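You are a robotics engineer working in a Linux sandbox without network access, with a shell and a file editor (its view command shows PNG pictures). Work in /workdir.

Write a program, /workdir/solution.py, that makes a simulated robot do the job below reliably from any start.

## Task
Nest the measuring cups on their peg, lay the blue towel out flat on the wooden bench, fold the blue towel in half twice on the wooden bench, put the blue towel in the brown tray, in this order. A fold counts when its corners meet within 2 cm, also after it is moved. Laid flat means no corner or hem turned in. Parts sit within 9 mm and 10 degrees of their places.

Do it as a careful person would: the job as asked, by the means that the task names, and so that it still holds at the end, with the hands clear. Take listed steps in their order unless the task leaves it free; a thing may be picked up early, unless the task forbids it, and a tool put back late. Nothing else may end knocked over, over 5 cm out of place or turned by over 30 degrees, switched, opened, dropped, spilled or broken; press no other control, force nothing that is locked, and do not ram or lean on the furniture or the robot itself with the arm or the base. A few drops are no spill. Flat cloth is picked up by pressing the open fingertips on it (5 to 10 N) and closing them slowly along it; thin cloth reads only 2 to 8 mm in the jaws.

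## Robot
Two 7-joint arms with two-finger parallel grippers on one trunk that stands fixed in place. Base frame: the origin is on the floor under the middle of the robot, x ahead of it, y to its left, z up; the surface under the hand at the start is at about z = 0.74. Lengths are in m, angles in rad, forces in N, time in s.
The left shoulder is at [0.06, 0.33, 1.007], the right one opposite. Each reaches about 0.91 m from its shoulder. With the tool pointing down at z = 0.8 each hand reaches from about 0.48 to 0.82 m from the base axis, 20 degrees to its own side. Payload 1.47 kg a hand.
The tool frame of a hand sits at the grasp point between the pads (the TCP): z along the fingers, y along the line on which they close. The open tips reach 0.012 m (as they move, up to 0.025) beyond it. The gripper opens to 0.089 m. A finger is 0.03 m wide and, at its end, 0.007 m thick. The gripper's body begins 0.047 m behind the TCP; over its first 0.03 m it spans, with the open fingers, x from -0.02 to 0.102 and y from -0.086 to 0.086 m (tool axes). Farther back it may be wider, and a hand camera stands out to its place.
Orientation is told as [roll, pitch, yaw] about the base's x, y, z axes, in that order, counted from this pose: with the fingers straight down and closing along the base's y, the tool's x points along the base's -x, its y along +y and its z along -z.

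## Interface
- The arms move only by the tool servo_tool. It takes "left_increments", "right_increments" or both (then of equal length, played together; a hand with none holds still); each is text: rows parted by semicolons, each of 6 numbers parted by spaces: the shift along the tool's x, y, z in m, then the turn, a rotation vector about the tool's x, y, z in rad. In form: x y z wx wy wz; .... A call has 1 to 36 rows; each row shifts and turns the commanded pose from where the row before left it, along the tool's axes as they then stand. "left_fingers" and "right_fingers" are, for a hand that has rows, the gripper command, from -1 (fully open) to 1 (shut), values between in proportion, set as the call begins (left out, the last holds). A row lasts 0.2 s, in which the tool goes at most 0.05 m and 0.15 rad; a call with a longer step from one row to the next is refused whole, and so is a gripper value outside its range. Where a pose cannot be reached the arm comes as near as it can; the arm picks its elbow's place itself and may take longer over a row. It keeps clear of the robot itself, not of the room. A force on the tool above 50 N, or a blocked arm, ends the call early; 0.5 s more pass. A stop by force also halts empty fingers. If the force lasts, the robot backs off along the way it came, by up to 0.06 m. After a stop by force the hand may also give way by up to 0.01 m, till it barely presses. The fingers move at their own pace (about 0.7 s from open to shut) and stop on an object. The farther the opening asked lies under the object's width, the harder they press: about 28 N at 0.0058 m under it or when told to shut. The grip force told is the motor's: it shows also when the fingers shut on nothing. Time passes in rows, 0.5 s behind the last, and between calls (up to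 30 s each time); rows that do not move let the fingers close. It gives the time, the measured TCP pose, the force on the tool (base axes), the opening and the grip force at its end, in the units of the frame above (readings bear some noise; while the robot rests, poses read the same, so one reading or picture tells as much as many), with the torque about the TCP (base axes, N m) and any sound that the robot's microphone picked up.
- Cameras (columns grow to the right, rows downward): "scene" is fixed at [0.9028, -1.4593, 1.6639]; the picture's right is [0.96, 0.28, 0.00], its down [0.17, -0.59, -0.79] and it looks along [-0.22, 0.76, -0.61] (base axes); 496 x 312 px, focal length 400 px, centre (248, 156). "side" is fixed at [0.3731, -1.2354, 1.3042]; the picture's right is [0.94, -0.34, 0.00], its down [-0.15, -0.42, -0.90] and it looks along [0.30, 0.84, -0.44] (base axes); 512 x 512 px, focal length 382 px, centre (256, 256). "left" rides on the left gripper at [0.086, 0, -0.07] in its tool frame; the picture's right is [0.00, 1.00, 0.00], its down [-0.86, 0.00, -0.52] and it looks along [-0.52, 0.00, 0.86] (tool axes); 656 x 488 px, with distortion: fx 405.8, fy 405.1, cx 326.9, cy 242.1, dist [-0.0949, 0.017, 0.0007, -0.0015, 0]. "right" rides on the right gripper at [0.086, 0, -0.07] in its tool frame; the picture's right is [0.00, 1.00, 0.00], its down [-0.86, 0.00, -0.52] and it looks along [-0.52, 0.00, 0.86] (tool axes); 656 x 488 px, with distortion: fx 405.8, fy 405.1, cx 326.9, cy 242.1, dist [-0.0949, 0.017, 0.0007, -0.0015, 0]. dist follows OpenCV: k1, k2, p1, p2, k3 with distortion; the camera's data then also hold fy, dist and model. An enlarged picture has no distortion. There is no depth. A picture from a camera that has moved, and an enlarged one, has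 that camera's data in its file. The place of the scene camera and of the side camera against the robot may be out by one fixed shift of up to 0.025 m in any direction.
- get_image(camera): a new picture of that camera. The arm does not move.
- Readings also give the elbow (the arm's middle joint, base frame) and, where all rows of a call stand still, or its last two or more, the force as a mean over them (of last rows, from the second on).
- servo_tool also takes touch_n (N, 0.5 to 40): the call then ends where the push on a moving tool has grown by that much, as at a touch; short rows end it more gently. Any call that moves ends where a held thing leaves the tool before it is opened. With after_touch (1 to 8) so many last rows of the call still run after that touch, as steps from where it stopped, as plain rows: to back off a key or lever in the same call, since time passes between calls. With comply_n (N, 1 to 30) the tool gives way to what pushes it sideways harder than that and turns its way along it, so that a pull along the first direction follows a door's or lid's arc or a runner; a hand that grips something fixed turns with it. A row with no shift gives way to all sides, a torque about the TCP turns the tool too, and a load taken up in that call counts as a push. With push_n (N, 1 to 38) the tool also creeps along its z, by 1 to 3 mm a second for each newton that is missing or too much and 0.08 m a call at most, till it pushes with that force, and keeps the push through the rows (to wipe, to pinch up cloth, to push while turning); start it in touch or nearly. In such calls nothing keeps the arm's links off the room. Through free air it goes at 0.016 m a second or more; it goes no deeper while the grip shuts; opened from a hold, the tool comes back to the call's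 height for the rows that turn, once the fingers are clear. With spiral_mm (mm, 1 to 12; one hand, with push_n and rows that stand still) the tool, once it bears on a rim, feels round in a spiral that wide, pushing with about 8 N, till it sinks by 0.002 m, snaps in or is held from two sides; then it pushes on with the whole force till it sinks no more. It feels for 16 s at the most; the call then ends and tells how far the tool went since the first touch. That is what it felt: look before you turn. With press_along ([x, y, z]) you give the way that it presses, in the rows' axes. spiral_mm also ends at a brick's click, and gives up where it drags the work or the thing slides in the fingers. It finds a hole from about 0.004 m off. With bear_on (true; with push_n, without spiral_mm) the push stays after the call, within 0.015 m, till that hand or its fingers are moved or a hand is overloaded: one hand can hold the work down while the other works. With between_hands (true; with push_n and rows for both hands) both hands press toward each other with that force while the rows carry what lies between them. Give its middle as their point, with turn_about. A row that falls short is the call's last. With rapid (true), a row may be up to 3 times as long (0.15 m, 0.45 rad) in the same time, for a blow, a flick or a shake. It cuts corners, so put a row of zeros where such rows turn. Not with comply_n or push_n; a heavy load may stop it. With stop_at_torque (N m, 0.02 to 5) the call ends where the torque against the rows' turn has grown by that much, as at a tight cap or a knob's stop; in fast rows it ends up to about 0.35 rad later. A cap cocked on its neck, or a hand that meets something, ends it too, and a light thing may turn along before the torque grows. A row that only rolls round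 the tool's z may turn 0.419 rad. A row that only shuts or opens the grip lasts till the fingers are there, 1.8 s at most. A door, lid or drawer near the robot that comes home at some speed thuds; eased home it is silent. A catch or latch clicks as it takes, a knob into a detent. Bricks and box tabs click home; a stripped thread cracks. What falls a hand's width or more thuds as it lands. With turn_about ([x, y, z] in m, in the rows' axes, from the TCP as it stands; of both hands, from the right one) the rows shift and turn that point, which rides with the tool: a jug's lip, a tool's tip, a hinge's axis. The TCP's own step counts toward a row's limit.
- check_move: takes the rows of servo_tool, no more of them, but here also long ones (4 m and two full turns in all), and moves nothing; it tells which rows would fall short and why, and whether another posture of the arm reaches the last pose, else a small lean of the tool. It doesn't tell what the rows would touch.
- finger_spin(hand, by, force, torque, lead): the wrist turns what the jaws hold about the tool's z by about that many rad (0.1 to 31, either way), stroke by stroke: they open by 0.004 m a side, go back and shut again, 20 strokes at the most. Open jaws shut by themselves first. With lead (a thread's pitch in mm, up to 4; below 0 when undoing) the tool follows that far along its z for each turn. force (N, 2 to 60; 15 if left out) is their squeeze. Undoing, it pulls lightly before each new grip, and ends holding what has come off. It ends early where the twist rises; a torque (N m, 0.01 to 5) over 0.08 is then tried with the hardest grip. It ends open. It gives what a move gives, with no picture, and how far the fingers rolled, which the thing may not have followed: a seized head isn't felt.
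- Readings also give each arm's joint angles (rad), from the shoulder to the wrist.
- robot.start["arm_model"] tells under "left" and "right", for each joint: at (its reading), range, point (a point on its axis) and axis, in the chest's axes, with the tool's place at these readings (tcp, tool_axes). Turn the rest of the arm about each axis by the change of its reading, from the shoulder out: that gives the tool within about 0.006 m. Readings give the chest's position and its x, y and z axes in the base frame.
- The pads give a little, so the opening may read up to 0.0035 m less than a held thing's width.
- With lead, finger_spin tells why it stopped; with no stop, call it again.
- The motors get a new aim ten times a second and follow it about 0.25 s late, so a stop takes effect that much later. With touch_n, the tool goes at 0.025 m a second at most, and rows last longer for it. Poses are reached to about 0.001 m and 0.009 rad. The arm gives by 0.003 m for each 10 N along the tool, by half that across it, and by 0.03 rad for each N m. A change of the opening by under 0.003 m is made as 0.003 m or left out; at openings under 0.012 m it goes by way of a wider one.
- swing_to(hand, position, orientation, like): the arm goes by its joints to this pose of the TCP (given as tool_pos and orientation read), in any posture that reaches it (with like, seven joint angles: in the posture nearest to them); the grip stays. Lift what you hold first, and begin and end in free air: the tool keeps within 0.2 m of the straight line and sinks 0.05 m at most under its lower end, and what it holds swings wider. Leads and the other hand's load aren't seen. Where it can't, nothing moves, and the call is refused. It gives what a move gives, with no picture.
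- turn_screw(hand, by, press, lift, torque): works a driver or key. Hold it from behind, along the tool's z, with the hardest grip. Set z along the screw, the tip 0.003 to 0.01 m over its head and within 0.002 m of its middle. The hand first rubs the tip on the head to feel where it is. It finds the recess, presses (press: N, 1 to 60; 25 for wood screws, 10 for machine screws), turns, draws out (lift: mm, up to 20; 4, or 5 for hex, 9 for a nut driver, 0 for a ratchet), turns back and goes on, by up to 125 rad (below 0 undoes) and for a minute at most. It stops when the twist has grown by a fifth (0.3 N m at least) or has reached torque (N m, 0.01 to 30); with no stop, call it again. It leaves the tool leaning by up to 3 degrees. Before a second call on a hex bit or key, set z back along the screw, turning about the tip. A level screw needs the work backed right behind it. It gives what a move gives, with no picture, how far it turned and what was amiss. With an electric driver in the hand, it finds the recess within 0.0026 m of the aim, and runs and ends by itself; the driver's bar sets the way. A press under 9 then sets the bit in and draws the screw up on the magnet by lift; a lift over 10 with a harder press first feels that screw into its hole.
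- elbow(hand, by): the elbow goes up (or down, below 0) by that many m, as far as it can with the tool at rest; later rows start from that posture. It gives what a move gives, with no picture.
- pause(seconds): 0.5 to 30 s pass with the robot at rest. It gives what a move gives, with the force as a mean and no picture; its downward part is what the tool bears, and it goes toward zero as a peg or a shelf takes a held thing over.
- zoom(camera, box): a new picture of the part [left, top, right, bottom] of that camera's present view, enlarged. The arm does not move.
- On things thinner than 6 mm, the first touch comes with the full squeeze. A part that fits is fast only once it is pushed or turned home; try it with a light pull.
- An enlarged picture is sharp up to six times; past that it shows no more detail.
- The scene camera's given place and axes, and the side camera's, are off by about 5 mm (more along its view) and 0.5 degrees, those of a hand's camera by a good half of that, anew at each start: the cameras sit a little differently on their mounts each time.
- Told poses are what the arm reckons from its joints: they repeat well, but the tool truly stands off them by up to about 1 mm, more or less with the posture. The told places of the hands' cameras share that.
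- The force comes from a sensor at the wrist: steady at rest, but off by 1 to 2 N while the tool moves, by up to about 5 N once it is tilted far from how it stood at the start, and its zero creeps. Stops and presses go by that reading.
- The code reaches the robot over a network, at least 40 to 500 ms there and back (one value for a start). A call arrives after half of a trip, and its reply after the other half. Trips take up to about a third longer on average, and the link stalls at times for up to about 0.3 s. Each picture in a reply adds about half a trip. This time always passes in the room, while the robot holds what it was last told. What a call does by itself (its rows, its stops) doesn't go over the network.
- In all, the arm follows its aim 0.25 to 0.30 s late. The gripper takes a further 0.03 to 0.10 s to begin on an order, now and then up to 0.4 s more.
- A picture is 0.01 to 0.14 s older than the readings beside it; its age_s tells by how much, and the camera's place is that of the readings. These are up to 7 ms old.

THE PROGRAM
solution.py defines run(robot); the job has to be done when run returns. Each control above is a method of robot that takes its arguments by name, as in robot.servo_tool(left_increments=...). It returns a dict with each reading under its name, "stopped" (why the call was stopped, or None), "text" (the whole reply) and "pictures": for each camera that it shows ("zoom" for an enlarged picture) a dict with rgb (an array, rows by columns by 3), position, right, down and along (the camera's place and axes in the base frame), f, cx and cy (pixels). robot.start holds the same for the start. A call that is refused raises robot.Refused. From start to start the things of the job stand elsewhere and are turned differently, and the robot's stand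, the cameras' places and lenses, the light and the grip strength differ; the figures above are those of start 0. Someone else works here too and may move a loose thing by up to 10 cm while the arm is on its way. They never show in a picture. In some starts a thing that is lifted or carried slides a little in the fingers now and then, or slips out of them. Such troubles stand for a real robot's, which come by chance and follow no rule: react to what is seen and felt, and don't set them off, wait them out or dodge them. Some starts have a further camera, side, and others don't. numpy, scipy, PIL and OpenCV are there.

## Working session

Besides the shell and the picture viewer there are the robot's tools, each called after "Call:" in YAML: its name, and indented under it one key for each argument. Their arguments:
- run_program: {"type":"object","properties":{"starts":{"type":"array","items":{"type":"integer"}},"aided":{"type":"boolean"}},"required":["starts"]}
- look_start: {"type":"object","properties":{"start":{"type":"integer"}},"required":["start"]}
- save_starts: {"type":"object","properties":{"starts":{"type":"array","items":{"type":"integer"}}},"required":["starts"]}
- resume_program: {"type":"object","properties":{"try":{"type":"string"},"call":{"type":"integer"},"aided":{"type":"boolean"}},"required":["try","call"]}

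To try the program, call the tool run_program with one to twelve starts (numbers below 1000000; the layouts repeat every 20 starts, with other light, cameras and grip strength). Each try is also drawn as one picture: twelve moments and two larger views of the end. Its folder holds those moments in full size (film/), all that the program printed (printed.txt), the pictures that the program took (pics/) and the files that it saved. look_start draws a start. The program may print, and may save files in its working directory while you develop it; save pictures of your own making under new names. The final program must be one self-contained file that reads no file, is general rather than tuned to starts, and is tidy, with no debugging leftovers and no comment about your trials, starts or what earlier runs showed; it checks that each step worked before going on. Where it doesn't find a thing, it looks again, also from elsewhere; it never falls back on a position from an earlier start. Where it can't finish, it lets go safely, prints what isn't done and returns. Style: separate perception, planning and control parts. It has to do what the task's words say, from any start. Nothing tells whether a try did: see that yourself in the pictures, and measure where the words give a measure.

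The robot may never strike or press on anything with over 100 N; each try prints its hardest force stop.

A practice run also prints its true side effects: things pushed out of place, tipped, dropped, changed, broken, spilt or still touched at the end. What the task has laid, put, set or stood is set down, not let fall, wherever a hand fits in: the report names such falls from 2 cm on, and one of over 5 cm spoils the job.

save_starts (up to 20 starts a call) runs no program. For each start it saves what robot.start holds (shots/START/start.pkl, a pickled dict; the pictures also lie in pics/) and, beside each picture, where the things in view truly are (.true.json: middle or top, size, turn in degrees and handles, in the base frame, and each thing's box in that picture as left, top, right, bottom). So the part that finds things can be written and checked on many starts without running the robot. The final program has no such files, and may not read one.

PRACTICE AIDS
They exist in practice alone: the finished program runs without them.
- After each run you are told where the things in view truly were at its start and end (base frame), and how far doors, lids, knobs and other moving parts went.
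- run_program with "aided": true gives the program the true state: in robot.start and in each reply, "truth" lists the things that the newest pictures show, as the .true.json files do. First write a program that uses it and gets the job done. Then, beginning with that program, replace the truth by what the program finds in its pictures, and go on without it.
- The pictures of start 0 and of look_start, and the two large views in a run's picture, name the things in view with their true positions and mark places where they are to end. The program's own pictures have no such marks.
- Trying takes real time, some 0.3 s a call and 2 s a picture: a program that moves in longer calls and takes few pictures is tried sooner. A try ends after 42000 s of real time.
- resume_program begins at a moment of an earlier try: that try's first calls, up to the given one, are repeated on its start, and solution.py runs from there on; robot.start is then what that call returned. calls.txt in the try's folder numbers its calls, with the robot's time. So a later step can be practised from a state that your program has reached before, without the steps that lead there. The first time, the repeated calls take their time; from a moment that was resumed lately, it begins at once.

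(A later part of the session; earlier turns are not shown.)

```bash
cd /workdir; ls; wc -l src/*; cat src/44_plan_towel.py
```

```text
__pycache__
cupsum.sh
dev
fl.sh
maps.py
mk.sh
mkfinal.sh
mkt.sh
pics
runs
shots
shots.py
show.py
solution.py
src
src_bak_015
src_bak_029
src_bak_030
src_bak_032
src_bak_034
src_bak_035
src_bak_038
src_bak_039
src_bak_040
src_bak_042
src_bak_044
src_bak_046
src_bak_047
src_bak_cups
src_pre_tidy
start0
sum.sh
tmp
tools_sheet.py
   131 src/00_head.py
   254 src/20_vision.py
   247 src/30_cups.py
   106 src/35_bench.py
   246 src/37_towel.py
   141 src/40_plan.py
   174 src/42_plan_cups.py
   359 src/44_plan_towel.py
   180 src/50_control.py
   255 src/60_cupjob.py
   469 src/70_toweljob.py
    71 src/90_run.py
  2633 total


# ----------------------------------------------------------------------------
# Planning: the towel
# ----------------------------------------------------------------------------
PINCH = 0.046  # the jaws gather so much cloth
FLAP = 0.022  # and so much is left beyond them at an edge
DEPTH = FLAP + PINCH / 2  # so the jaws' middle lies so far from that edge
INSET = 0.02  # and so far from the edge at their side
HANG = 0.52  # the height from which the towel hangs clear of the bench
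STAND_FRONT = 0.16  # between the robot's stand and the bench is a gap, into which cloth can hang
LANE = 0.4  # the width that the towel and the hands need between the tray and the cups
SHUT_TIPS = np.array([0.0, 0.0, tip_reach(0.0)])


class Scene:
    """What stands around the towel, and the free lane between the tray and the cups."""

    def __init__(self, edge, tray, board, cups):
        self.edge, self.board, self.cups = edge, board, cups
        self.parts = [part for cup in cups for part in cup.parts()]
        round_cups = [(part[::3, None] + circle(0.015, 0.0, count=4)).reshape(-1, 3)[:, :2] for part in self.parts]
        self.beside = np.concatenate([board.border()] + round_cups)
        self.note_tray(tray)

    def note_tray(self, tray):
        """Keeps the tray's place, and lays out the lane and in it the bed on which the towel is to lie."""
        self.tray, self.obstacles = tray, np.r_[tray.border(), self.beside]
        right, left = tray.corners()[:, 1].max(), self.beside[:, 1].min()
        self.lane, self.lane_width = (left + right) / 2, left - right
        self.bed = self.place(Rectangle((self.edge + 0.04 + TOWEL_LENGTH / 2, self.lane + 0.04), 0.0,
                                        (TOWEL_LENGTH + 0.04, TOWEL_WIDTH)), np.linspace(-0.1, 0.1, 9))
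        self.over_gap = self.in_lane(max(STAND_FRONT + 0.018 - self.edge, -0.05))

    def in_lane(self, distance):
        """The point of the bed's middle line that lies so far from the bench's edge."""
        return self.bed.at([(self.edge - self.bed.middle[0]) / self.bed.axes[0, 0] + distance, 0.0])

    def may_be_cloth(self, xy):
        return (xy[..., 0] > self.edge) & (self.board.gap(xy) > 0.004)

    def floor(self, xy):
        """The height over the bench of what bears the cloth at this point."""
        return TRAY_FLOOR * (self.tray.gap(xy) < 0) + BOARD_THICK * (self.board.gap(xy) < 0)

    def room(self, points):
        """The least gap between these points and the tray's rim, the board and the cups."""
        rim = np.maximum(np.abs(self.tray.gap(points) + 0.003) - 0.006, points[:, 2] - BENCH_Z - TRAY_HEIGHT)
        board = np.maximum(self.board.gap(points), points[:, 2] - BENCH_Z - BOARD_THICK)
        return min(gaps.min() for gaps in [rim, board] + [cup_gap(cup, points) - 0.01 for cup in self.cups])

    def place(self, wish, angles):
        """The rectangle to the left or right of the wished one, at one of these headings, that has room around it."""
        def cost(place):
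            room = place.gap(self.obstacles).min()
            return (8 * max(0.035 - room, 0) + 20 * max(0.012 - room, 0)
                    + 0.2 * (abs(place.middle[1] - wish.middle[1]) + abs(place.angle - wish.angle)))

        return min((Rectangle(wish.middle + [0.0, shift], angle, wish.size)
                    for shift, angle in product(np.arange(-0.15, 0.15, 0.005), angles)), key=cost)


def overhead(model, target, distance=0.58):
    """A viewpoint over a point of the bench from which the picture runs along the lane."""
    across = np.array([0.0, -model.side])
    for lean in np.arange(0.0, 0.9, 0.1):
        axes = tool_axes(heading(-across), 0.37 * across + lean * direction(model.azimuth(target)))
        pose = viewpoint(axes, at_height(target, BENCH_Z), distance * (1 - 0.15 * lean))
        if model.strain(pose) < 0.95:
            break
    return pose


def sidelong(model, corner):
    """A viewpoint beside a corner of the flat towel, from which a tip that stands up leaves a gap."""
    inward, outward = np.array([0.0, -model.side]), direction(model.azimuth(corner))
    poses = [viewpoint(tool_axes(heading(inward), 0.2 * inward + lean * outward), at_height(corner, BENCH_Z), 0.32)
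             for lean in (0.0, 0.1, -0.1, 0.2, -0.2)]
    return min(poses, key=lambda pose: max(model.strain(pose), 0.95))


def tips_pose(xy, height, camera, lean=(0.0, 0.0), opening=0.0):
    """The pose with the middle of the fingertips so high over a point of the bench and the camera to that side."""
    axes = tool_axes(heading(-np.asarray(camera)), lean)
    return Pose(at_height(xy, BENCH_Z + height) - tip_reach(opening) * axes[:, 2], axes)


def holding_pose(model, xy, height, camera, lean=np.zeros(2)):
    """The like pose of shut fingertips, which leans in or out from the wished lean as reach demands."""
    outward = direction(model.azimuth(xy))
    near = np.linalg.norm(xy - 0.25 * lean - model.shoulder[:2]) < 0.32 and height < 0.26
    for more in np.linspace(0.0, -0.6, 13) if near else np.linspace(0.0, 1.0, 21):
        pose = tips_pose(xy, height, camera, lean + more * outward)
        if model.strain(pose, wrist=False) < 0.96:
            break
    return pose


class ClothHold:
    """A spot at which the cloth is gathered into a ridge that runs on along, toward the other hand.

    The cloth lies inward of the ridge. At a corner, depth is the length of the corner's other edge.
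    """

    def __init__(self, spot, along, inward, depth=0.0):
        self.spot, self.along, self.inward, self.depth = spot, along, inward, depth

    def pads(self):
        """Points under both fingertips."""
        return self.spot + box((-0.008, 0.008), (-0.025, 0.025), (0,))[:, :2] @ [self.along, self.inward]


class Pinch:
    """A hand's grip on a hold, with its camera along the ridge (side 1) or against it (-1)."""

    def __init__(self, hand, hold, side, opening=PINCH, lean=np.zeros(2), height=0.0):
        self.hand, self.hold, self.side, self.opening, self.lean = hand, hold, side, opening, np.linalg.norm(lean)
        self.pose = tips_pose(hold.spot, height + 0.015 * self.lean, side * hold.along, lean, opening)

    def carried(self, model, xy, height, along, lean=np.zeros(2)):
        """The hand's pose when it holds the cloth there, with the ridge at this heading."""
        return holding_pose(model, np.asarray(xy), height, self.side * direction(along), lean)

    def face(self):
        """1 if the cloth must trail away from the robot to lie with the same face up as it was pinched, else -1."""
        return SIDE[self.hand] * np.sign(self.hold.inward @ normal(self.hold.along))


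def corner_hold(place, along, inward, depth):
    return ClothHold(place + DEPTH * inward + INSET * along, along, inward, depth)


def edge_holds(run, sense, farthest):
    """Holds on a traced outline, each with its drawback: the longer and straighter the way to it, the better."""
    for distance in np.arange(farthest, 0.17, -0.03):
        end = np.argmax(np.linalg.norm(run[:-8] - run[0], axis=1) > distance)
        if end:
            bend = np.abs((run[:end + 8] - run[0]) @ normal(unit(run[end] - run[0]))).max()
            along = unit(run[end - 12] - run[end + 7])
            inward = -sense * normal(along)
            yield 12 * max(bend - 0.008, 0.0) - distance, ClothHold(run[end] + DEPTH * inward, along, inward)


def hold_pairs(towel):
    """The pairs of holds by which the towel may be spread, each with its drawback, the most promising first.

    Two corners of a hem lay it flat. A corner and a spot on one of its edges bring the other edge to light.
    """
    pairs = []
    for pair in (towel.quad.hems() if towel.is_spread else []) + list(hem_pairs(towel.corners)):
        gaps = [corner.gap for corner in pair]
        deeper = np.clip(1.2 * (max(gaps) - 0.006), 0.0, 0.022)
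        holds = [corner_hold(corner.at(deeper, 0.0), corner.along, corner.inward, TOWEL_LENGTH) for corner in pair]
        pairs.append((8 * sum(gaps) - 1.0, holds))
    for corner in towel.corners:
        for run, sense in towel.traces(corner.place):
            on_hem = (run[20] - run[0]) @ (corner.along - corner.inward) > 0
            first = (corner_hold(corner.place, corner.along, corner.inward, TOWEL_LENGTH) if on_hem else
                     corner_hold(corner.place, corner.inward, corner.along, TOWEL_WIDTH))
            pairs += [(drawback + 0.35 * on_hem + 8 * corner.gap, [first, second])
                      for drawback, second in edge_holds(run, sense, 0.3 if on_hem else 0.27)]
    for rank, (point, _) in enumerate(towel.tips[:5]):
        for run, sense in towel.traces(point):
            along = unit(run[25] - run[0])
            first = ClothHold(point + 0.025 * along + 0.035 * sense * normal(along), along, sense * normal(along))
            pairs += [(drawback + 0.8 + 0.05 * rank, [first, second])
                      for drawback, second in edge_holds(run, sense, 0.3)]
    off_cloth = [sum(1 - towel.covers(hold.pads()).mean() for hold in pair) for _, pair in pairs]
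    return sorted(((drawback + 1.5 * off, pair) for (drawback, pair), off in zip(pairs, off_cloth)),
                  key=lambda entry: entry[0])


def pinches(model, hand, scene, hold):
    """The ways in which a hand can take a hold, the easiest first."""
    outward, options = hold.along * np.sign(hold.along @ direction(model.azimuth(hold.spot))), []
    for side in (1, -1):
        for lean in (0.0, 0.07, 0.15, -0.15, 0.3, -0.3):
            pinch = Pinch(hand, hold, side, PINCH, lean * outward, scene.floor(hold.spot))
            strain = model.strain(pinch.pose)
            if strain < 0.99:
                tips = pinch.pose.apply([[0, 0.03, 0], [0, -0.03, 0]])
                points = pinch.pose.moved(0.004 * UP).apply(hand_points(PINCH))
                if scene.room(points) > 0.002 and tips[:, 0].min() > scene.edge - 0.005:
                    options.append((max(strain, 0.6) + 2 * abs(lean), pinch))
                break
    return [pinch for _, pinch in sorted(options, key=lambda option: option[0])]


def station(models, pair, xy, height, span, across, lean=np.zeros(2)):
    """Poses for two hands that hold an edge straight across a point, the left hand at that heading from it."""
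    return {pinch.hand: pinch.carried(models[pinch.hand], xy + SIDE[pinch.hand] * span / 2 * direction(across), height,
                                      heading(-SIDE[pinch.hand] * direction(across)), lean) for pinch in pair}


def trails_away(pair):
    """1 if the cloth is to trail from the hands away from the robot, -1 if toward it."""
    return 1 if is_hem(pair) or sum(pinch.face() * (1 + pinch.hold.depth) for pinch in pair) > 0 else -1


def is_hem(pair):
    return all(pinch.hold.depth for pinch in pair)


def plan_bed(scene, pair, span):
    """Where the cloth is laid; if one corner is held, so that both hands reach the edge which comes to light."""
    if is_hem(pair):
        return Rectangle(scene.bed.middle, scene.bed.angle, (TOWEL_LENGTH, TOWEL_WIDTH))
    angle = float(np.clip(3 * scene.lane - 0.05, -0.45, -0.15)) * (pair[1].hold.depth > 0)
    depth = min(max([TOWEL_WIDTH] + [pinch.hold.depth for pinch in pair]), 0.38)
    return scene.place(Rectangle((0.335 + 0.45 * depth, scene.lane), angle, (depth, span + 0.1)), [angle])


def plan_hoist(models, scene, pair):
    """Poses that lift two pinches and bring them across the lane with no twist in the edge; None if too tight."""
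    left, right = (pinch.hold.spot for pinch in pair)
    middle, span, across = (left + right) / 2, np.linalg.norm(left - right), heading(left - right)
    goal = np.array([0.55 if trails_away(pair) > 0 else 0.38, scene.bed.middle[1]])
    swing = wrap(heading(scene.bed.axes[1]) - across)
    stations, wrists = [{pinch.hand: pinch.pose for pinch in pair}], []
    for share, rise in ((0.0, 0.22), (0.3, 0.45), (0.65, 0.75), (1.0, 1.0)):
        line = direction(across + share * swing) * (span - share * max(span - 0.26, 0.0))
        stations.append({})
        for pinch in pair:
            side, along = SIDE[pinch.hand], heading(pinch.hold.along)
            along += share * (swing + wrap(heading(side * (right - left)) - along))
            xy = middle + share * (goal - middle) + side * line / 2
            stations[-1][pinch.hand] = pinch.carried(models[pinch.hand], xy, rise * HANG, along)
    for poses in stations:
        if clearance(models, poses, 0.042) < 0.012 or max(models[hand].strain(poses[hand]) for hand in HANDS) > 1.0:
            return None
        wrists.append([models[hand].posture(poses[hand])[6] for hand in HANDS])
    return stations[1:] if np.abs(np.diff(wrists, axis=0)).max() < np.pi else None


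def plan_pair(models, scene, holds):
    """Pinches for the left and the right hand on two holds and the poses by which they lift them; or None."""
    for left, right in sorted((holds, holds[::-1]), key=lambda pair: pair[1].spot[1] - pair[0].spot[1]):
        if left.spot[1] > right.spot[1] - 0.08:
            options = [pinches(models[hand], hand, scene, hold) for hand, hold in zip(HANDS, (left, right))]
            for pair in product(*options):
                lift = plan_hoist(models, scene, pair)
                if lift:
                    return pair, lift
    return None


def kind_of(holds):
    """A number that tells a hem, a part of a hem, a long edge and an unknown edge apart."""
    return sum(hold.depth for hold in holds)


def plan_spread(models, scene, towel, missed, rut, wish):
    """The best plan for a pair of holds, or None. Pinches that lean or lie where others have missed are less sure.

    The rut tells how often in a row one kind of pair has been taken. The wish is for the "near" hem,
    for the "far" one, which turns the towel over, or for an "edge", which turns it round.
    """
    best, least = None, np.inf
    for drawback, holds in hold_pairs(towel)[:30]:
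        drawback += 1.5 * (wish == "edge" and all(hold.depth for hold in holds)) + 0.1 * rut.get(kind_of(holds), 0) ** 2
        drawback += 0.5 * sum(np.linalg.norm(hold.spot - spot) < 0.025 for hold in holds for spot in missed)
        plan = drawback < least and plan_pair(models, scene, holds)
        if plan:
            far = sum(pinch.face() for pinch in plan[0]) < 0
            cost = drawback + sum(pinch.lean for pinch in plan[0]) + 0.5 * (is_hem(plan[0]) and far != (wish == "far"))
            if cost < least:
                best, least = plan, cost
    if best: best[0][0].cost = least  # DBG
    return best


def plan_single(models, scene, towel, missed):
    """A list with one pinch for either hand, at a tip of the towel or else at its middle; empty if there is none."""
    holds = [ClothHold(point + DEPTH * way, normal(way), way) for point, way in towel.tips]
    holds += [ClothHold(towel.middle, normal(way), way) for way in np.eye(2)]
    holds.sort(key=lambda hold: sum(np.linalg.norm(hold.spot - spot) < 0.025 for spot in missed))
    return next(([pinch] for hold in holds for hand in (HANDS if hold.spot[1] > -0.05 else HANDS[::-1])
                 for pinch in pinches(models[hand], hand, scene, hold)), [])


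def plan_laying(models, pair, span, bed, start, end, lean=np.zeros(2)):
    """Poses by which hanging cloth is laid down in a bed; it first touches at a flat slant."""
    drop, across = bed.size[0] - DEPTH, heading(bed.axes[1])
    profile = (0.0, HANG - 0.03), (0.06, drop), (0.3, 0.8 * drop), (0.7, 0.35 * drop), (1.0, 0.03)
    for first in np.linspace(start, bed.middle, 12):
        stations = [station(models, pair, first + along * (end - first), height, span, across, along ** 3 * lean)
                    for along, height in profile]
        if all(models[hand].strain(poses[hand], wrist=False) < 1.0 for poses in stations[:3] for hand in HANDS):
            break
    return stations


def plan_smoothing(models, scene, quad, far):
    """For each hand, the pose in which it presses its corner of the far or near hem, and how it draws it from there.

    The far hem is drawn till the whole towel is on the bench; the near one is only set square.
    """
    way = unit(quad.middles[3] - quad.middles[1])
    hem, outward = (quad.middles[3], way) if far else (quad.middles[1], -way)
    pull = scene.edge + 0.04 + TOWEL_LENGTH - hem[0] if far else 0.005
    ends, moves = [0, 3] if far else [1, 2], {}
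    narrow = quad.sides[1 + 2 * far] - 1.2 * np.maximum(quad.gaps[ends] - 0.018, 0.0).sum() < 0.315
    for hand, k in zip(HANDS, ends):
        aside = SIDE[hand] * normal(way)
        spot = quad.corners[k] - (0.01 + max(quad.gaps[k] - 0.018, 0.0)) * (outward + 1.2 * aside)
        shift = hem + pull * outward + min(TOWEL_WIDTH, quad.sides[1 + 2 * far] + 0.04) / 2 * aside - quad.corners[k]
        end = holding_pose(models[hand], spot + shift, 0.0, way if narrow else -aside)
        moves[hand] = (end.moved(at_height(-shift, 0.0)), at_height(outward + 0.6 * aside, 0.0), at_height(shift, 0.0))
    return moves


def plan_trail(scene):
    """Points and heights along which one hand draws the hanging towel out in the lane."""
    return [(np.array([x, scene.lane]), height) for x, height in ((0.3, 0.56), (0.33, 0.5), (0.48, 0.36), (0.72, 0.05))]


def plan_doubling(models, scene, pair, span, drop, start, end):
    """Three lists of poses for cloth that is pinched along its middle.

    The first lifts it, the second brings it to the start so gently that it does not swing, and the third
    lets it down into the gap and draws it over the bench's edge, which wipes its ends flat.
    """
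    def stations(*steps):
        return [station(models, pair, point, height, span, np.pi / 2 + twist, -lean * scene.bed.axes[0])
                for point, height, twist, lean in steps]

    middle, top = (pair[0].hold.spot + pair[1].hold.spot) / 2, drop + 0.04
    twist, phases = wrap(heading(pair[1].hold.along) - np.pi / 2), np.linspace(0.0, 2 * np.pi, 29)[1:]
    return (stations((middle, 0.09, twist, 0.0), (middle, top, twist, 0.0)),
            stations(*((middle + share * (start - middle), top, (1 - share) * twist, 0.45 * share)
                       for share in (phases - np.sin(phases)) / (2 * np.pi))),
            stations((start, 0.095, 0.0, 0.45),
                     (scene.in_lane(0.0), 0.05, 0.0, 0.45),
                     (scene.in_lane(0.05), 0.04, 0.0, 0.4),
                     (scene.in_lane(end - 0.03), 0.03, scene.bed.angle, 0.35),
                     (scene.in_lane(end), 0.014, scene.bed.angle, 0.35)))


def plan_drag(spot, way, tray):
    """Points, heights and headings that turn the folded towel and draw it, fold first, over the rim into the tray."""
    into, pivot = -tray.axes[1], spot - 0.12 * way
    path = [(pivot + 0.12 * direction(angle), 0.035, angle)
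            for angle in heading(way) + np.linspace(0.0, wrap(heading(into) - heading(way)), 7)[1:]]
    start, end = path[-1][0], tray.middle + (TOWEL_WIDTH / 4 - 0.02) * into
    lead, t = np.linalg.norm(end - start) / 3 * into, np.linspace(0, 1, 11)[1:, None]
    curve = np.hstack([(1 - t) ** 3, 3 * t * (1 - t) ** 2, 3 * t * t * (1 - t), t ** 3])
    path += [(point, 0.0, heading(into)) for point in curve @ [start, start + 0.3 * lead, end - 1.6 * lead, end]]
    past_rim = [tray.size[1] / 2 - tray.local(point)[1] for point, _, _ in path]
    heights = np.interp(past_rim, (-0.14, -0.06, 0.03, 0.12, past_rim[-1]), (0.035, 0.085, 0.085, 0.045, 0.024))
    return [(point, height, angle) for (point, _, angle), height in zip(path, heights)]


def plan_shove(model, tray, by):
    """Poses of the open fingertips before the tray's right wall and after they have pushed it so far to the left."""
    way = np.sign(by) * tray.axes[1]
    touch = tray.at([0.0, 0.003 - tray.size[1] / 2]) - 0.018 * way
    ways = [[tips_pose(xy, 0.017, side * way, opening=FULL_OPENING) for xy in (touch - 0.02 * way, touch + [0.0, by])]
            for side in (1, -1)]
    return min(ways, key=lambda poses: max(model.strain(pose) for pose in poses))
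```

```bash
cd /workdir; cat src/70_toweljob.py
```

```text
# ----------------------------------------------------------------------------
# Control: handling cloth
# ----------------------------------------------------------------------------
TWO_LAYERS = 0.0034  # the jaws stand wider than this on a ridge of two layers


class ClothHands:
    """Looks at the towel, pinches it and carries it; held tells which hand has which pinch."""

    def __init__(self, arms, eyes, scene):
        self.arms, self.eyes, self.scene, self.models = arms, eyes, scene, arms.model
        self.held = {}

    def tips(self, hand):
        return self.arms.pose(hand).apply(SHUT_TIPS)

    def span(self):
        return float(np.linalg.norm(self.tips("left") - self.tips("right")))

    def view(self, target):
        """A view from over a point of the bench."""
        self.arms.lift(HANDS)
        self.arms.reach({"right": overhead(self.models["right"], target), "left": rest_pose("left")},
                        {hand: FULL_OPENING for hand in HANDS})
        view = self.eyes.look("right")
        view.hide(self.scene.parts)
        return view

    def look(self, target):
        """A map of the towel about a point, from a second place too if a part is out of sight."""
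        views = [self.view(target)]
        towel = TowelMap(views, self.scene)
        if towel.found and len(towel.hidden()) > 60:
            towel = TowelMap(views + [self.view((towel.hidden().mean(0) + towel.middle) / 2)], self.scene)
        record(self, towel)  # DBG
        return towel

    def inspect(self, quad, ends):
        """Close views from the side of a left and a right corner, each after the corner's number."""
        self.arms.reach({hand: sidelong(self.models[hand], quad.corners[k]) for hand, k in zip(HANDS, ends)})
        return [(k, self.eyes.look(hand)) for hand, k in zip(HANDS, ends)]

    def curls(self, quad):
        """For the near and then the far corners of the flat towel, how much of the tip is raised or turned in."""
        views = self.inspect(quad, (1, 2)) + self.inspect(quad, (0, 3))
        tell_curls(self, quad, [quad.shortfall(k, [view], ANY_CLOTH) for k, view in views])  # DBG
        return [quad.shortfall(k, [view], ANY_CLOTH) for k, view in views]

    def lane_is_covered(self):
        """Whether the fixed camera shows the towel lying well up the lane."""
        view = self.eyes.overview(Rectangle(self.scene.in_lane(0.54), 0.0, (0.1, 0.2)))
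        return cloth_share(view, Rectangle(self.scene.in_lane(0.24), 0.0, (0.08, 0.22))) > 0.5

    def has(self, hand):
        return hand in self.held and self.arms.opening(hand) > 0.0011

    def holds(self):
        return all(self.has(hand) for hand in self.held)

    def is_clean(self, hand, thinnest=0.0018, thickest=0.008):
        """Whether the jaws hold a plain ridge; a thinner or a bunched one may slip out."""
        return thinnest < self.arms.opening(hand) < thickest

    def hover(self, pinches):
        """Brings the open fingertips low over the cloth; False if the hands do not get there."""
        goals = {hand: rest_pose(hand) for hand in ("right", "left")}
        goals.update({pinch.hand: pinch.pose.moved(0.11 * UP) for pinch in pinches})
        return self.arms.reach(goals, {pinch.hand: pinch.opening for pinch in pinches})

    def set_on(self, pinches, push):
        """Presses the open fingertips on the cloth."""
        self.arms.follow({pinch.hand: [pinch.pose.moved(0.04 * UP)] for pinch in pinches}, speed=0.12,
                         openings={pinch.hand: pinch.opening for pinch in pinches})
        self.arms.follow({pinch.hand: [pinch.pose.moved(0.007 * UP)] for pinch in pinches}, speed=0.06)
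        self.bear({pinch.hand: pinch.opening for pinch in pinches}, push)
        self.held.update({pinch.hand: pinch for pinch in pinches})

    def bear(self, openings, push):
        """Lets hands that stand just over the cloth sink till each bears on it."""
        for _ in range(4):
            self.arms.grip(openings, rows=4, push_n=push)
            if min(self.arms.force(hand)[2] for hand in openings) > 0.65 * push:
                break

    def gather(self, pinches):
        """Presses the open fingertips on the cloth and shuts them slowly along it."""
        self.set_on(pinches, 8)
        for opening in (0.037, 0.028, 0.019, 0.012):
            self.arms.grip({pinch.hand: opening for pinch in pinches}, push_n=8)
        self.arms.grip({pinch.hand: 0.0 for pinch in pinches}, rows=3, push_n=3)

    def pinch(self, pinches):
        """Pinches the cloth with one hand or two; True if every hand has some."""
        if not self.hover(pinches):
            log('  not reached')  # DBG
            return False
        self.gather(pinches)
        self.arms.shift({pinch.hand: 0.012 * UP for pinch in pinches}, speed=0.1)
        log('  PINCH', {pinch.hand: self.arms.opening(pinch.hand) for pinch in pinches}, [self.arms.state[pinch.hand + '_gripper_force'] for pinch in pinches])  # DBG
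        return self.holds()

    def lower(self, height, shift=(0.0, 0.0), **options):
        """Brings the hands that hold down to this height over the bench."""
        drops = {hand: max(self.tips(hand)[2] - BENCH_Z - height, 0.0) for hand in self.held}
        self.arms.shift({hand: at_height(shift, -drop) for hand, drop in drops.items()}, **options)

    def let_go(self, opening=0.035):
        """Opens the hands that hold and lifts them; what they hold up is set down first."""
        if self.held:
            if max(self.tips(hand)[2] for hand in self.held) > BENCH_Z + 0.06:
                self.lower(0.11)
                self.lower(0.02, touch_n=4)
            self.arms.grip({hand: opening for hand in self.held})
            self.arms.lift(self.held)
        self.held = {}

    def set_down(self):
        """Lets go over the bench, so that nothing can slide into the gap."""
        short = max([self.scene.edge - self.tips(hand)[0] for hand in self.held], default=0.0)
        if short > 0:
            self.arms.shift({hand: np.array([short + 0.08, 0.0, 0.01]) for hand in self.held}, speed=0.1)
        self.let_go()

    def run_through(self, stations, **options):
        """Carries the cloth through these poses, on past a stop where it slips from a hand; True if they get there."""
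        def distance(station):
            return max(self.arms.pose(hand).distance_to(pose) for hand, pose in station.items())

        for _ in range(3):
            self.arms.follow({hand: [station[hand] for station in stations] for hand in stations[0]}, **options)
            if "left the tool" not in (self.arms.state["stopped"] or ""):
                break
            stations = stations[stations.index(min(stations, key=distance)) + 1:] or stations[-1:]
        return distance(stations[-1]) < 0.04

    def stretch(self, longest):
        """Draws the towel taut between the hands; gives the span."""
        apart = unit(self.tips("left") - self.tips("right")) * (longest - self.span())
        self.arms.shift({hand: SIDE[hand] * apart / 2 for hand in HANDS}, speed=0.025, touch_n=3)
        log('  SPAN', round(self.span(), 3), 'of', round(longest, 3), self.arms.force('left'), self.arms.force('right'))  # DBG
        self.arms.robot.towel()  # DBG
        return self.span()


# ----------------------------------------------------------------------------
# Control: laying the towel flat
# ----------------------------------------------------------------------------
class Spreading:
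    """Lifts the towel by two spots of an edge and lays it down the lane; each go shows more, the last a whole hem."""

    def __init__(self, hands, folded):
        self.hands, self.arms, self.scene, self.models = hands, hands.arms, hands.scene, hands.models
        self.missed = []  # the spots at which pinches have got nothing since the towel was last laid
        self.rut = {}  # the last kind of go, and how often in a row it has been taken
        self.hems = []  # the hems that are still to be smoothed: True for the far one
        self.retries = 0  # how often it has been taken up again though it lay spread
        self.shares = [1.0, 1.0] if folded else []  # how much of it has shown before each go

    def is_done(self, towel):
        """Whether the towel lies flat and free; the measures are eased a little after several retries."""
        slack = max(0.002 * (self.retries - 3), 0.0)
        return (not self.hems and towel.is_spread and towel.quad.is_flat(min(slack, 0.01))
                and self.scene.tray.gap(towel.outline).min() > 0 and max(self.hands.curls(towel.quad)) < 0.015 + slack)

    def step(self, towel):
        """One go at the towel."""
        if self.hems and (towel.quad.has_far_hem() if self.hems[0] else towel.quad.is_flat(0.01)):
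            return self.smooth(towel.quad, self.hems.pop(0))
        self.hems, self.shares = [], self.shares + [towel.share]
        wish = ("far", "edge")[self.retries % 2] if towel.is_spread else "near"
        t = time.time()  # DBG
        plan = len(self.missed) < 6 and plan_spread(self.models, self.scene, towel, self.missed, self.rut, wish)
        tell_plan(self, towel, plan, time.time() - t)  # DBG
        pair, lift = plan or (plan_single(self.models, self.scene, towel, self.missed), None)
        if pair and self.take(pair):
            kind = kind_of(pinch.hold for pinch in pair)
            self.rut, self.retries = {kind: self.rut.get(kind, 0) + 1}, self.retries + towel.is_spread
            thickness = [self.arms.opening(pinch.hand) for pinch in pair]
            if not lift or self.is_stuck() and np.ptp(thickness) > 0.001:
                self.trail(pair[np.argmin(thickness)])
            else:
                self.spread(pair, lift, towel.share > 0.62)
        self.hands.set_down()

    def is_stuck(self):
        """Whether it has stayed doubled up through two goes; then the thicker of two pinches would keep it so."""
        return len(self.shares) > 2 and self.shares[-1] < min(1.15 * self.shares[-3], 0.56)

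    def take(self, pinches):
        """Pinches the cloth and notes where that fails."""
        taken = self.hands.pinch(pinches)
        empty = [pinch.hold.spot for pinch in pinches if not self.hands.has(pinch.hand)]
        self.missed = [] if taken else self.missed + empty
        return taken

    def trail(self, pinch):
        """Hangs the towel from one hand and draws it out in the lane."""
        hand, other = pinch.hand, OTHER[pinch.hand]
        log('ACTION trail', hand)  # DBG
        if self.hands.held.pop(other, None):
            self.arms.grip({other: PINCH})
            self.arms.lift([other], 1.0)
            self.arms.travel({other: rest_pose(other)})
        way = [{hand: holding_pose(self.models[hand], *point, (0.0, -SIDE[hand]))} for point in plan_trail(self.scene)]
        self.arms.shift({hand: 0.2 * UP})
        self.arms.travel(way[0])
        self.arms.pause(1.0)
        self.hands.run_through(way[1:], speed=0.2)
        self.shares = []

    def spread(self, pair, lift, was_open):
        """Hangs the towel from two pinches and lays it down.

        A hem is let go beyond the bench's edge, which later wipes it flat, if enough lies on the bench to bear it.
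        """
        hands = self.hands
        if not hands.run_through(lift):
            self.missed = [pinch.hold.spot for pinch in pair]
            log('  LIFT SHORT')  # DBG
            return
        span = hands.stretch(TOWEL_WIDTH - 2 * INSET * is_hem(pair)) - 0.002 if hands.holds() else hands.span()
        span = min(span, self.scene.lane_width - 0.07)
        bed = plan_bed(self.scene, pair, span)
        body, depth = trails_away(pair) * bed.axes[0], bed.size[0]
        if is_hem(pair) and hands.holds():
            way = plan_laying(self.models, pair, span, bed, bed.middle + 0.21 * body, self.scene.over_gap, -0.5 * body)
            if hands.run_through(way, speed=0.2) and (was_open and hands.holds() or hands.lane_is_covered()):
                tell_cover(hands, was_open)  # DBG
                self.hems = [True, False]
                hands.let_go()
        elif hands.run_through(plan_laying(self.models, pair, span, bed, bed.middle + (depth / 2 + 0.03) * body,
                                           bed.middle - (depth / 2 - DEPTH) * body), speed=0.2):
            hands.lower(0.004, (FLAP + 0.006) * body, speed=0.06)
            self.arms.grip({hand: 0.0 for hand in HANDS}, rows=2, push_n=6)
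            self.arms.shift({hand: at_height(-(FLAP + 0.012) * body, 0.0) for hand in HANDS}, speed=0.06, push_n=6)

    def smooth(self, quad, far):
        """Strokes both corners of a hem flat and draws them into place under the fingertips."""
        arms, shut = self.arms, {hand: 0.0 for hand in HANDS}
        moves = plan_smoothing(self.models, self.scene, quad, far)
        log('ACTION smooth', 'far' if far else 'near', [np.round(m[2][:2] * 1000) for m in moves.values()])  # DBG
        if arms.reach({hand: pose.moved(0.09 * UP - 0.035 * out) for hand, (pose, out, _) in moves.items()}, shut):
            stroke = (0.03, 0.035), (0.007, 0.035), (0.007, 0.0)
            arms.follow({hand: [pose.moved(height * UP - short * out) for height, short in stroke]
                         for hand, (pose, out, _) in moves.items()}, speed=0.1)
            self.hands.bear(shut, 5)
            arms.shift({hand: shift for hand, (_, _, shift) in moves.items()}, speed=0.05, push_n=5)
        self.arms.lift(HANDS)


# ----------------------------------------------------------------------------
# Control: folding the towel and putting it away
# ----------------------------------------------------------------------------
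class Folding:
    """Folds the towel by lifting it along its middle and laying it down doubled; then draws it into the tray."""

    def __init__(self, hands):
        self.hands, self.arms, self.scene, self.models = hands, hands.arms, hands.scene, hands.models
        self.stacked = 2  # the corner at which the second fold has brought the towel's four corners together

    @staticmethod
    def pair(ends, insets, sides, openings):
        """Pinches at both ends of a line, the left hand's first."""
        line = unit(ends[1] - ends[0])
        return [Pinch(hand, ClothHold(end + SIDE[hand] * inset * line, SIDE[hand] * line, normal(line)), side, opening)
                for hand, end, inset, side, opening in zip(HANDS, ends, insets, sides, openings)]

    def first(self, quad):
        """Folds the flat towel; like the next steps, it gives the place where the towel should then lie."""
        log('ACTION fold1')  # DBG
        pair = self.pair(quad.middles[[0, 2]], (INSET, INSET), (1, 1), (PINCH, PINCH))
        if self.hands.pinch(pair) and all(self.hands.is_clean(hand) for hand in HANDS):
            self.lay(pair, TOWEL_LENGTH / 2, self.scene.over_gap, 0.055)
        self.hands.set_down()
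        return self.scene.in_lane(0.055 + TOWEL_LENGTH / 4)

    def second(self, quad):
        """Lifts the first fold at its middle, which raises both layers into a ridge that the other hand clasps.

        The side toward which the upper layer juts out comes on top, where it has the longer way round the fold.
        """
        hands, arms = self.hands, self.arms
        log('ACTION fold2')  # DBG
        left, right = (quad.underlap(k, view) for k, view in hands.inspect(quad, (1, 2)))
        top = 1 if left <= right else -1
        top = tell_top(hands, quad, left, right, top)  # DBG
        ends = quad.middles[[3, 1]] + [0.0, 0.0015 * top]
        pair = self.pair(ends[::top], (0.013, 0.03)[::top], (-top, top), (PINCH, 0.085)[::top])
        (closed, loose), self.stacked = pair[::top], 2 if top > 0 else 1
        if hands.hover(pair):
            arms.follow({pinch.hand: [pinch.pose.moved(0.05 * UP)] for pinch in pair}, speed=0.12)
            measure(hands, loose, 'before')  # DBG
            if any(self.gather(closed) for _ in range(3)):
                arms.shift({closed.hand: at_height(0.018 * closed.hold.along, 0.08)}, speed=0.1)
                pass  # DBG
                if any(self.clasp(loose, height) for height in (0.007, 0.012, 0.017)) and hands.holds():
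                    shot(hands, 'both', [loose.hand])  # DBG
                    self.lay(pair, TOWEL_WIDTH / 2, self.scene.in_lane(-0.055), 0.14)
        hands.set_down()
        return self.scene.in_lane(0.14 + TOWEL_WIDTH / 4)

    def gather(self, pinch):
        """Pinches both layers, after spreading what the last pinch has gathered."""
        if pinch.hand in self.hands.held:
            self.arms.grip({pinch.hand: pinch.opening}, push_n=3)
        self.hands.gather([pinch])
        log('  CLOSED', self.arms.opening(pinch.hand))  # DBG
        return self.hands.is_clean(pinch.hand, TWO_LAYERS)

    def clasp(self, pinch, height):
        """Shuts the fingers on a standing ridge, with their tips so high over the bench."""
        pose = tips_pose(pinch.hold.spot, height, pinch.side * pinch.hold.along)
        self.arms.move(pinch.hand, pose, pinch.opening, speed=0.1)
        self.hands.held[pinch.hand] = pinch
        for opening, rows in ((0.05, 1), (0.02, 1), (0.0, 2)):
            self.arms.grip({pinch.hand: opening}, rows=rows)
        log('  CLASP', self.arms.opening(pinch.hand))  # DBG
        return self.hands.is_clean(pinch.hand, TWO_LAYERS, 0.0058)

    def lay(self, pair, length, start, tail):
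        """Lifts the pinched towel and lays it doubled, so long, from a start on, its tail so far up the bench."""
        hands, way = self.hands, self.scene.bed.axes[0]
        drop = length - PINCH / 2
        lift, carry, draw = plan_doubling(self.models, self.scene, pair, hands.span() - 0.003, drop, start, tail + drop)
        if hands.run_through(lift, speed=0.12) and hands.holds() and hands.run_through(carry):
            self.arms.pause(1.0)
            swing(hands)  # DBG
            peek(hands, 'hang')  # DBG
            if hands.holds() and hands.run_through(draw, speed=0.1):
                peek(hands, 'laid')  # DBG
                self.arms.grip({hand: 0.04 for hand in HANDS})
                self.arms.shift({hand: at_height(0.035 * way, 0.01) for hand in HANDS}, speed=0.08)
                hands.let_go(0.04)

    def put_away(self, quad):
        """Scoops up the middle of the last fold and draws the towel after it into the tray."""
        hands, arms, tray = self.hands, self.arms, self.scene.tray
        edge = unit(quad.corners[0] - quad.corners[3])
        way = -normal(edge)
        pinch = Pinch("right", ClothHold(quad.middles[3] - 0.0075 * way, edge, -way), 1, 0.045, -0.22 * way)
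        log('ACTION carry', pinch.hold.spot, way)  # DBG
        if hands.hover([pinch]):
            hands.set_on([pinch], 5)
            for opening, rows in ((0.03, 1), (0.016, 1), (0.0, 3)):
                shift = at_height(-np.cos(pinch.lean) * way * (arms.opening("right") - opening) / 2, 0.0)
                arms.follow({"right": [arms.aim["right"].moved(shift)] * rows}, openings={"right": opening}, push_n=5)
            arms.shift({"right": 0.02 * UP}, speed=0.1)
            log('  SCOOP', arms.opening('right'))  # DBG
            shot(hands, 'scooped', ['right'])  # DBG
            if hands.is_clean("right", TWO_LAYERS):
                poses = [pinch.carried(self.models["right"], xy, height, angle + np.pi / 2, -0.3 * direction(angle))
                         for xy, height, angle in plan_drag(hands.tips("right")[:2], way, tray)]
                hands.run_through([{"right": pose} for pose in poses], speed=0.08)
                peek(hands, 'dragged')  # DBG
                arms.grip({"right": 0.03})
                arms.shift({"right": at_height(-0.012 * tray.axes[1], 0.015)}, speed=0.08)
        hands.let_go(0.03)
        return tray.middle


class TowelJob:
    """Takes the towel through its steps and looks at each result; where one has gone wrong it begins anew."""

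    ATTEMPTS, GOES = 6, 40
    TRAY_SEARCH = [(0.45, -0.45), (0.65, -0.35), (0.35, -0.25), (0.5, -0.65)]

    def __init__(self, hands):
        self.hands, self.arms, self.scene = hands, hands.arms, hands.scene
        self.folding = Folding(hands)
        self.done = 0  # how many of the four steps stand
        self.shoved = 0.0  # how far the tray has been pushed to the left

    def run(self):
        for attempt in range(self.ATTEMPTS):
            self.clear_lane()
            log('ATTEMPT', attempt, 'lane %.3f width %.3f' % (self.scene.lane, self.scene.lane_width), self.scene.bed.middle, self.scene.bed.angle)  # DBG
            self.attempt(0.001 * attempt)
            if self.done in (0, 4):
                break
        if self.shoved:
            self.shove(-self.shoved)

    def attempt(self, slack):
        """Goes through the steps as far as they work; one that leaves the towel's shape as it was is tried again."""
        steps = [self.folding.first, self.folding.second, self.put_away]
        towel, failures = self.lay_flat(), 0
        self.done = int(towel is not None)
        top_hem = towel and towel.near_hem()
        while towel and self.done < 4 and failures < 3:
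            FOLDED[0] = self.done  # DBG
            towel = self.find(steps[self.done - 1](towel.quad))
            if towel: check(self, towel, top_hem, self.stage(towel, top_hem, slack))  # DBG
            stage = self.stage(towel, top_hem, slack) if towel else 0
            stage = forced(self, stage, slack)  # DBG
            if stage == self.done + 1:
                self.done += 1
            elif stage == self.done:
                failures += 1
            else:
                break

    def stage(self, towel, top_hem, slack):
        """How many steps the towel's shape shows to be done, with so much slack in the measures.

        The hems differ in colour, so the top layer's shows whether its corners meet those under it.
        """
        def meet(corners, within):
            return max(quad.shortfall(k, towel.views, top_hem) for k in corners) < within + slack

        quad, stacked = towel.quad, self.folding.stacked
        if quad.is_quarter(slack + 0.004, turned=True) and meet([stacked - 1], 0.018) and towel.tray_around() > 0.8:
            return 4
        if quad.is_quarter(slack) and meet([stacked], 0.017):
            return 3
        if quad.is_half(slack) and meet([1, 2], 0.015):
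            return 2
        return int(quad.is_flat(slack))

    def lay_flat(self):
        """The map of the towel once it lies flat, or None."""
        spreading = Spreading(self.hands, folded=self.done > 0)
        FOLDED[0] = 0  # DBG
        for _ in range(self.GOES):
            towel = self.find(self.scene.bed.middle)
            if towel and towel.is_spread: corner_errors(self.arms.robot, towel.quad)  # DBG
            if not towel or spreading.is_done(towel):
                return towel
            spreading.step(towel)
        return None

    def put_away(self, quad):
        return self.folding.put_away(quad) if self.find_tray() else quad.corners.mean(0)

    def find(self, target):
        """A map of the towel, which is sought about this point first; None if it is nowhere on the bench."""
        scene = self.scene
        for place in (target, scene.bed.middle, scene.tray.middle, (0.7, scene.lane), (0.35, scene.lane)):
            towel = self.hands.look(np.asarray(place))
            if towel.found:
                return towel
        return None

    def find_tray(self):
        tray = self.hands.eyes.seek("right", find_tray, [self.scene.tray.middle] + self.TRAY_SEARCH)
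        if tray:
            log('TRAY', tray.middle, round(tray.angle, 3), tray_truth(self.arms.robot))  # DBG
            self.scene.note_tray(tray)
        return tray is not None

    def clear_lane(self):
        """Pushes the tray aside for the while if the lane is too narrow."""
        for _ in range(2):
            if self.scene.lane_width < LANE - 0.012:
                before = self.scene.tray.middle[1]
                self.shove(self.scene.lane_width - LANE - 0.015)
                self.find_tray()
                self.shoved += self.scene.tray.middle[1] - before

    def shove(self, by):
        start, end = plan_shove(self.arms.model["right"], self.scene.tray, by)
        log('ACTION shove', by)  # DBG
        if self.arms.reach({"right": start.moved(0.1 * UP)}, {"right": FULL_OPENING}):
            self.arms.move("right", start.moved(0.035 * UP))
            if self.arms.move("right", start, touch_n=5):
                self.arms.move("right", end, touch_n=15)
                self.arms.move("right", self.arms.aim["right"].toward(start, 0.1))
        self.arms.lift(["right"])
```

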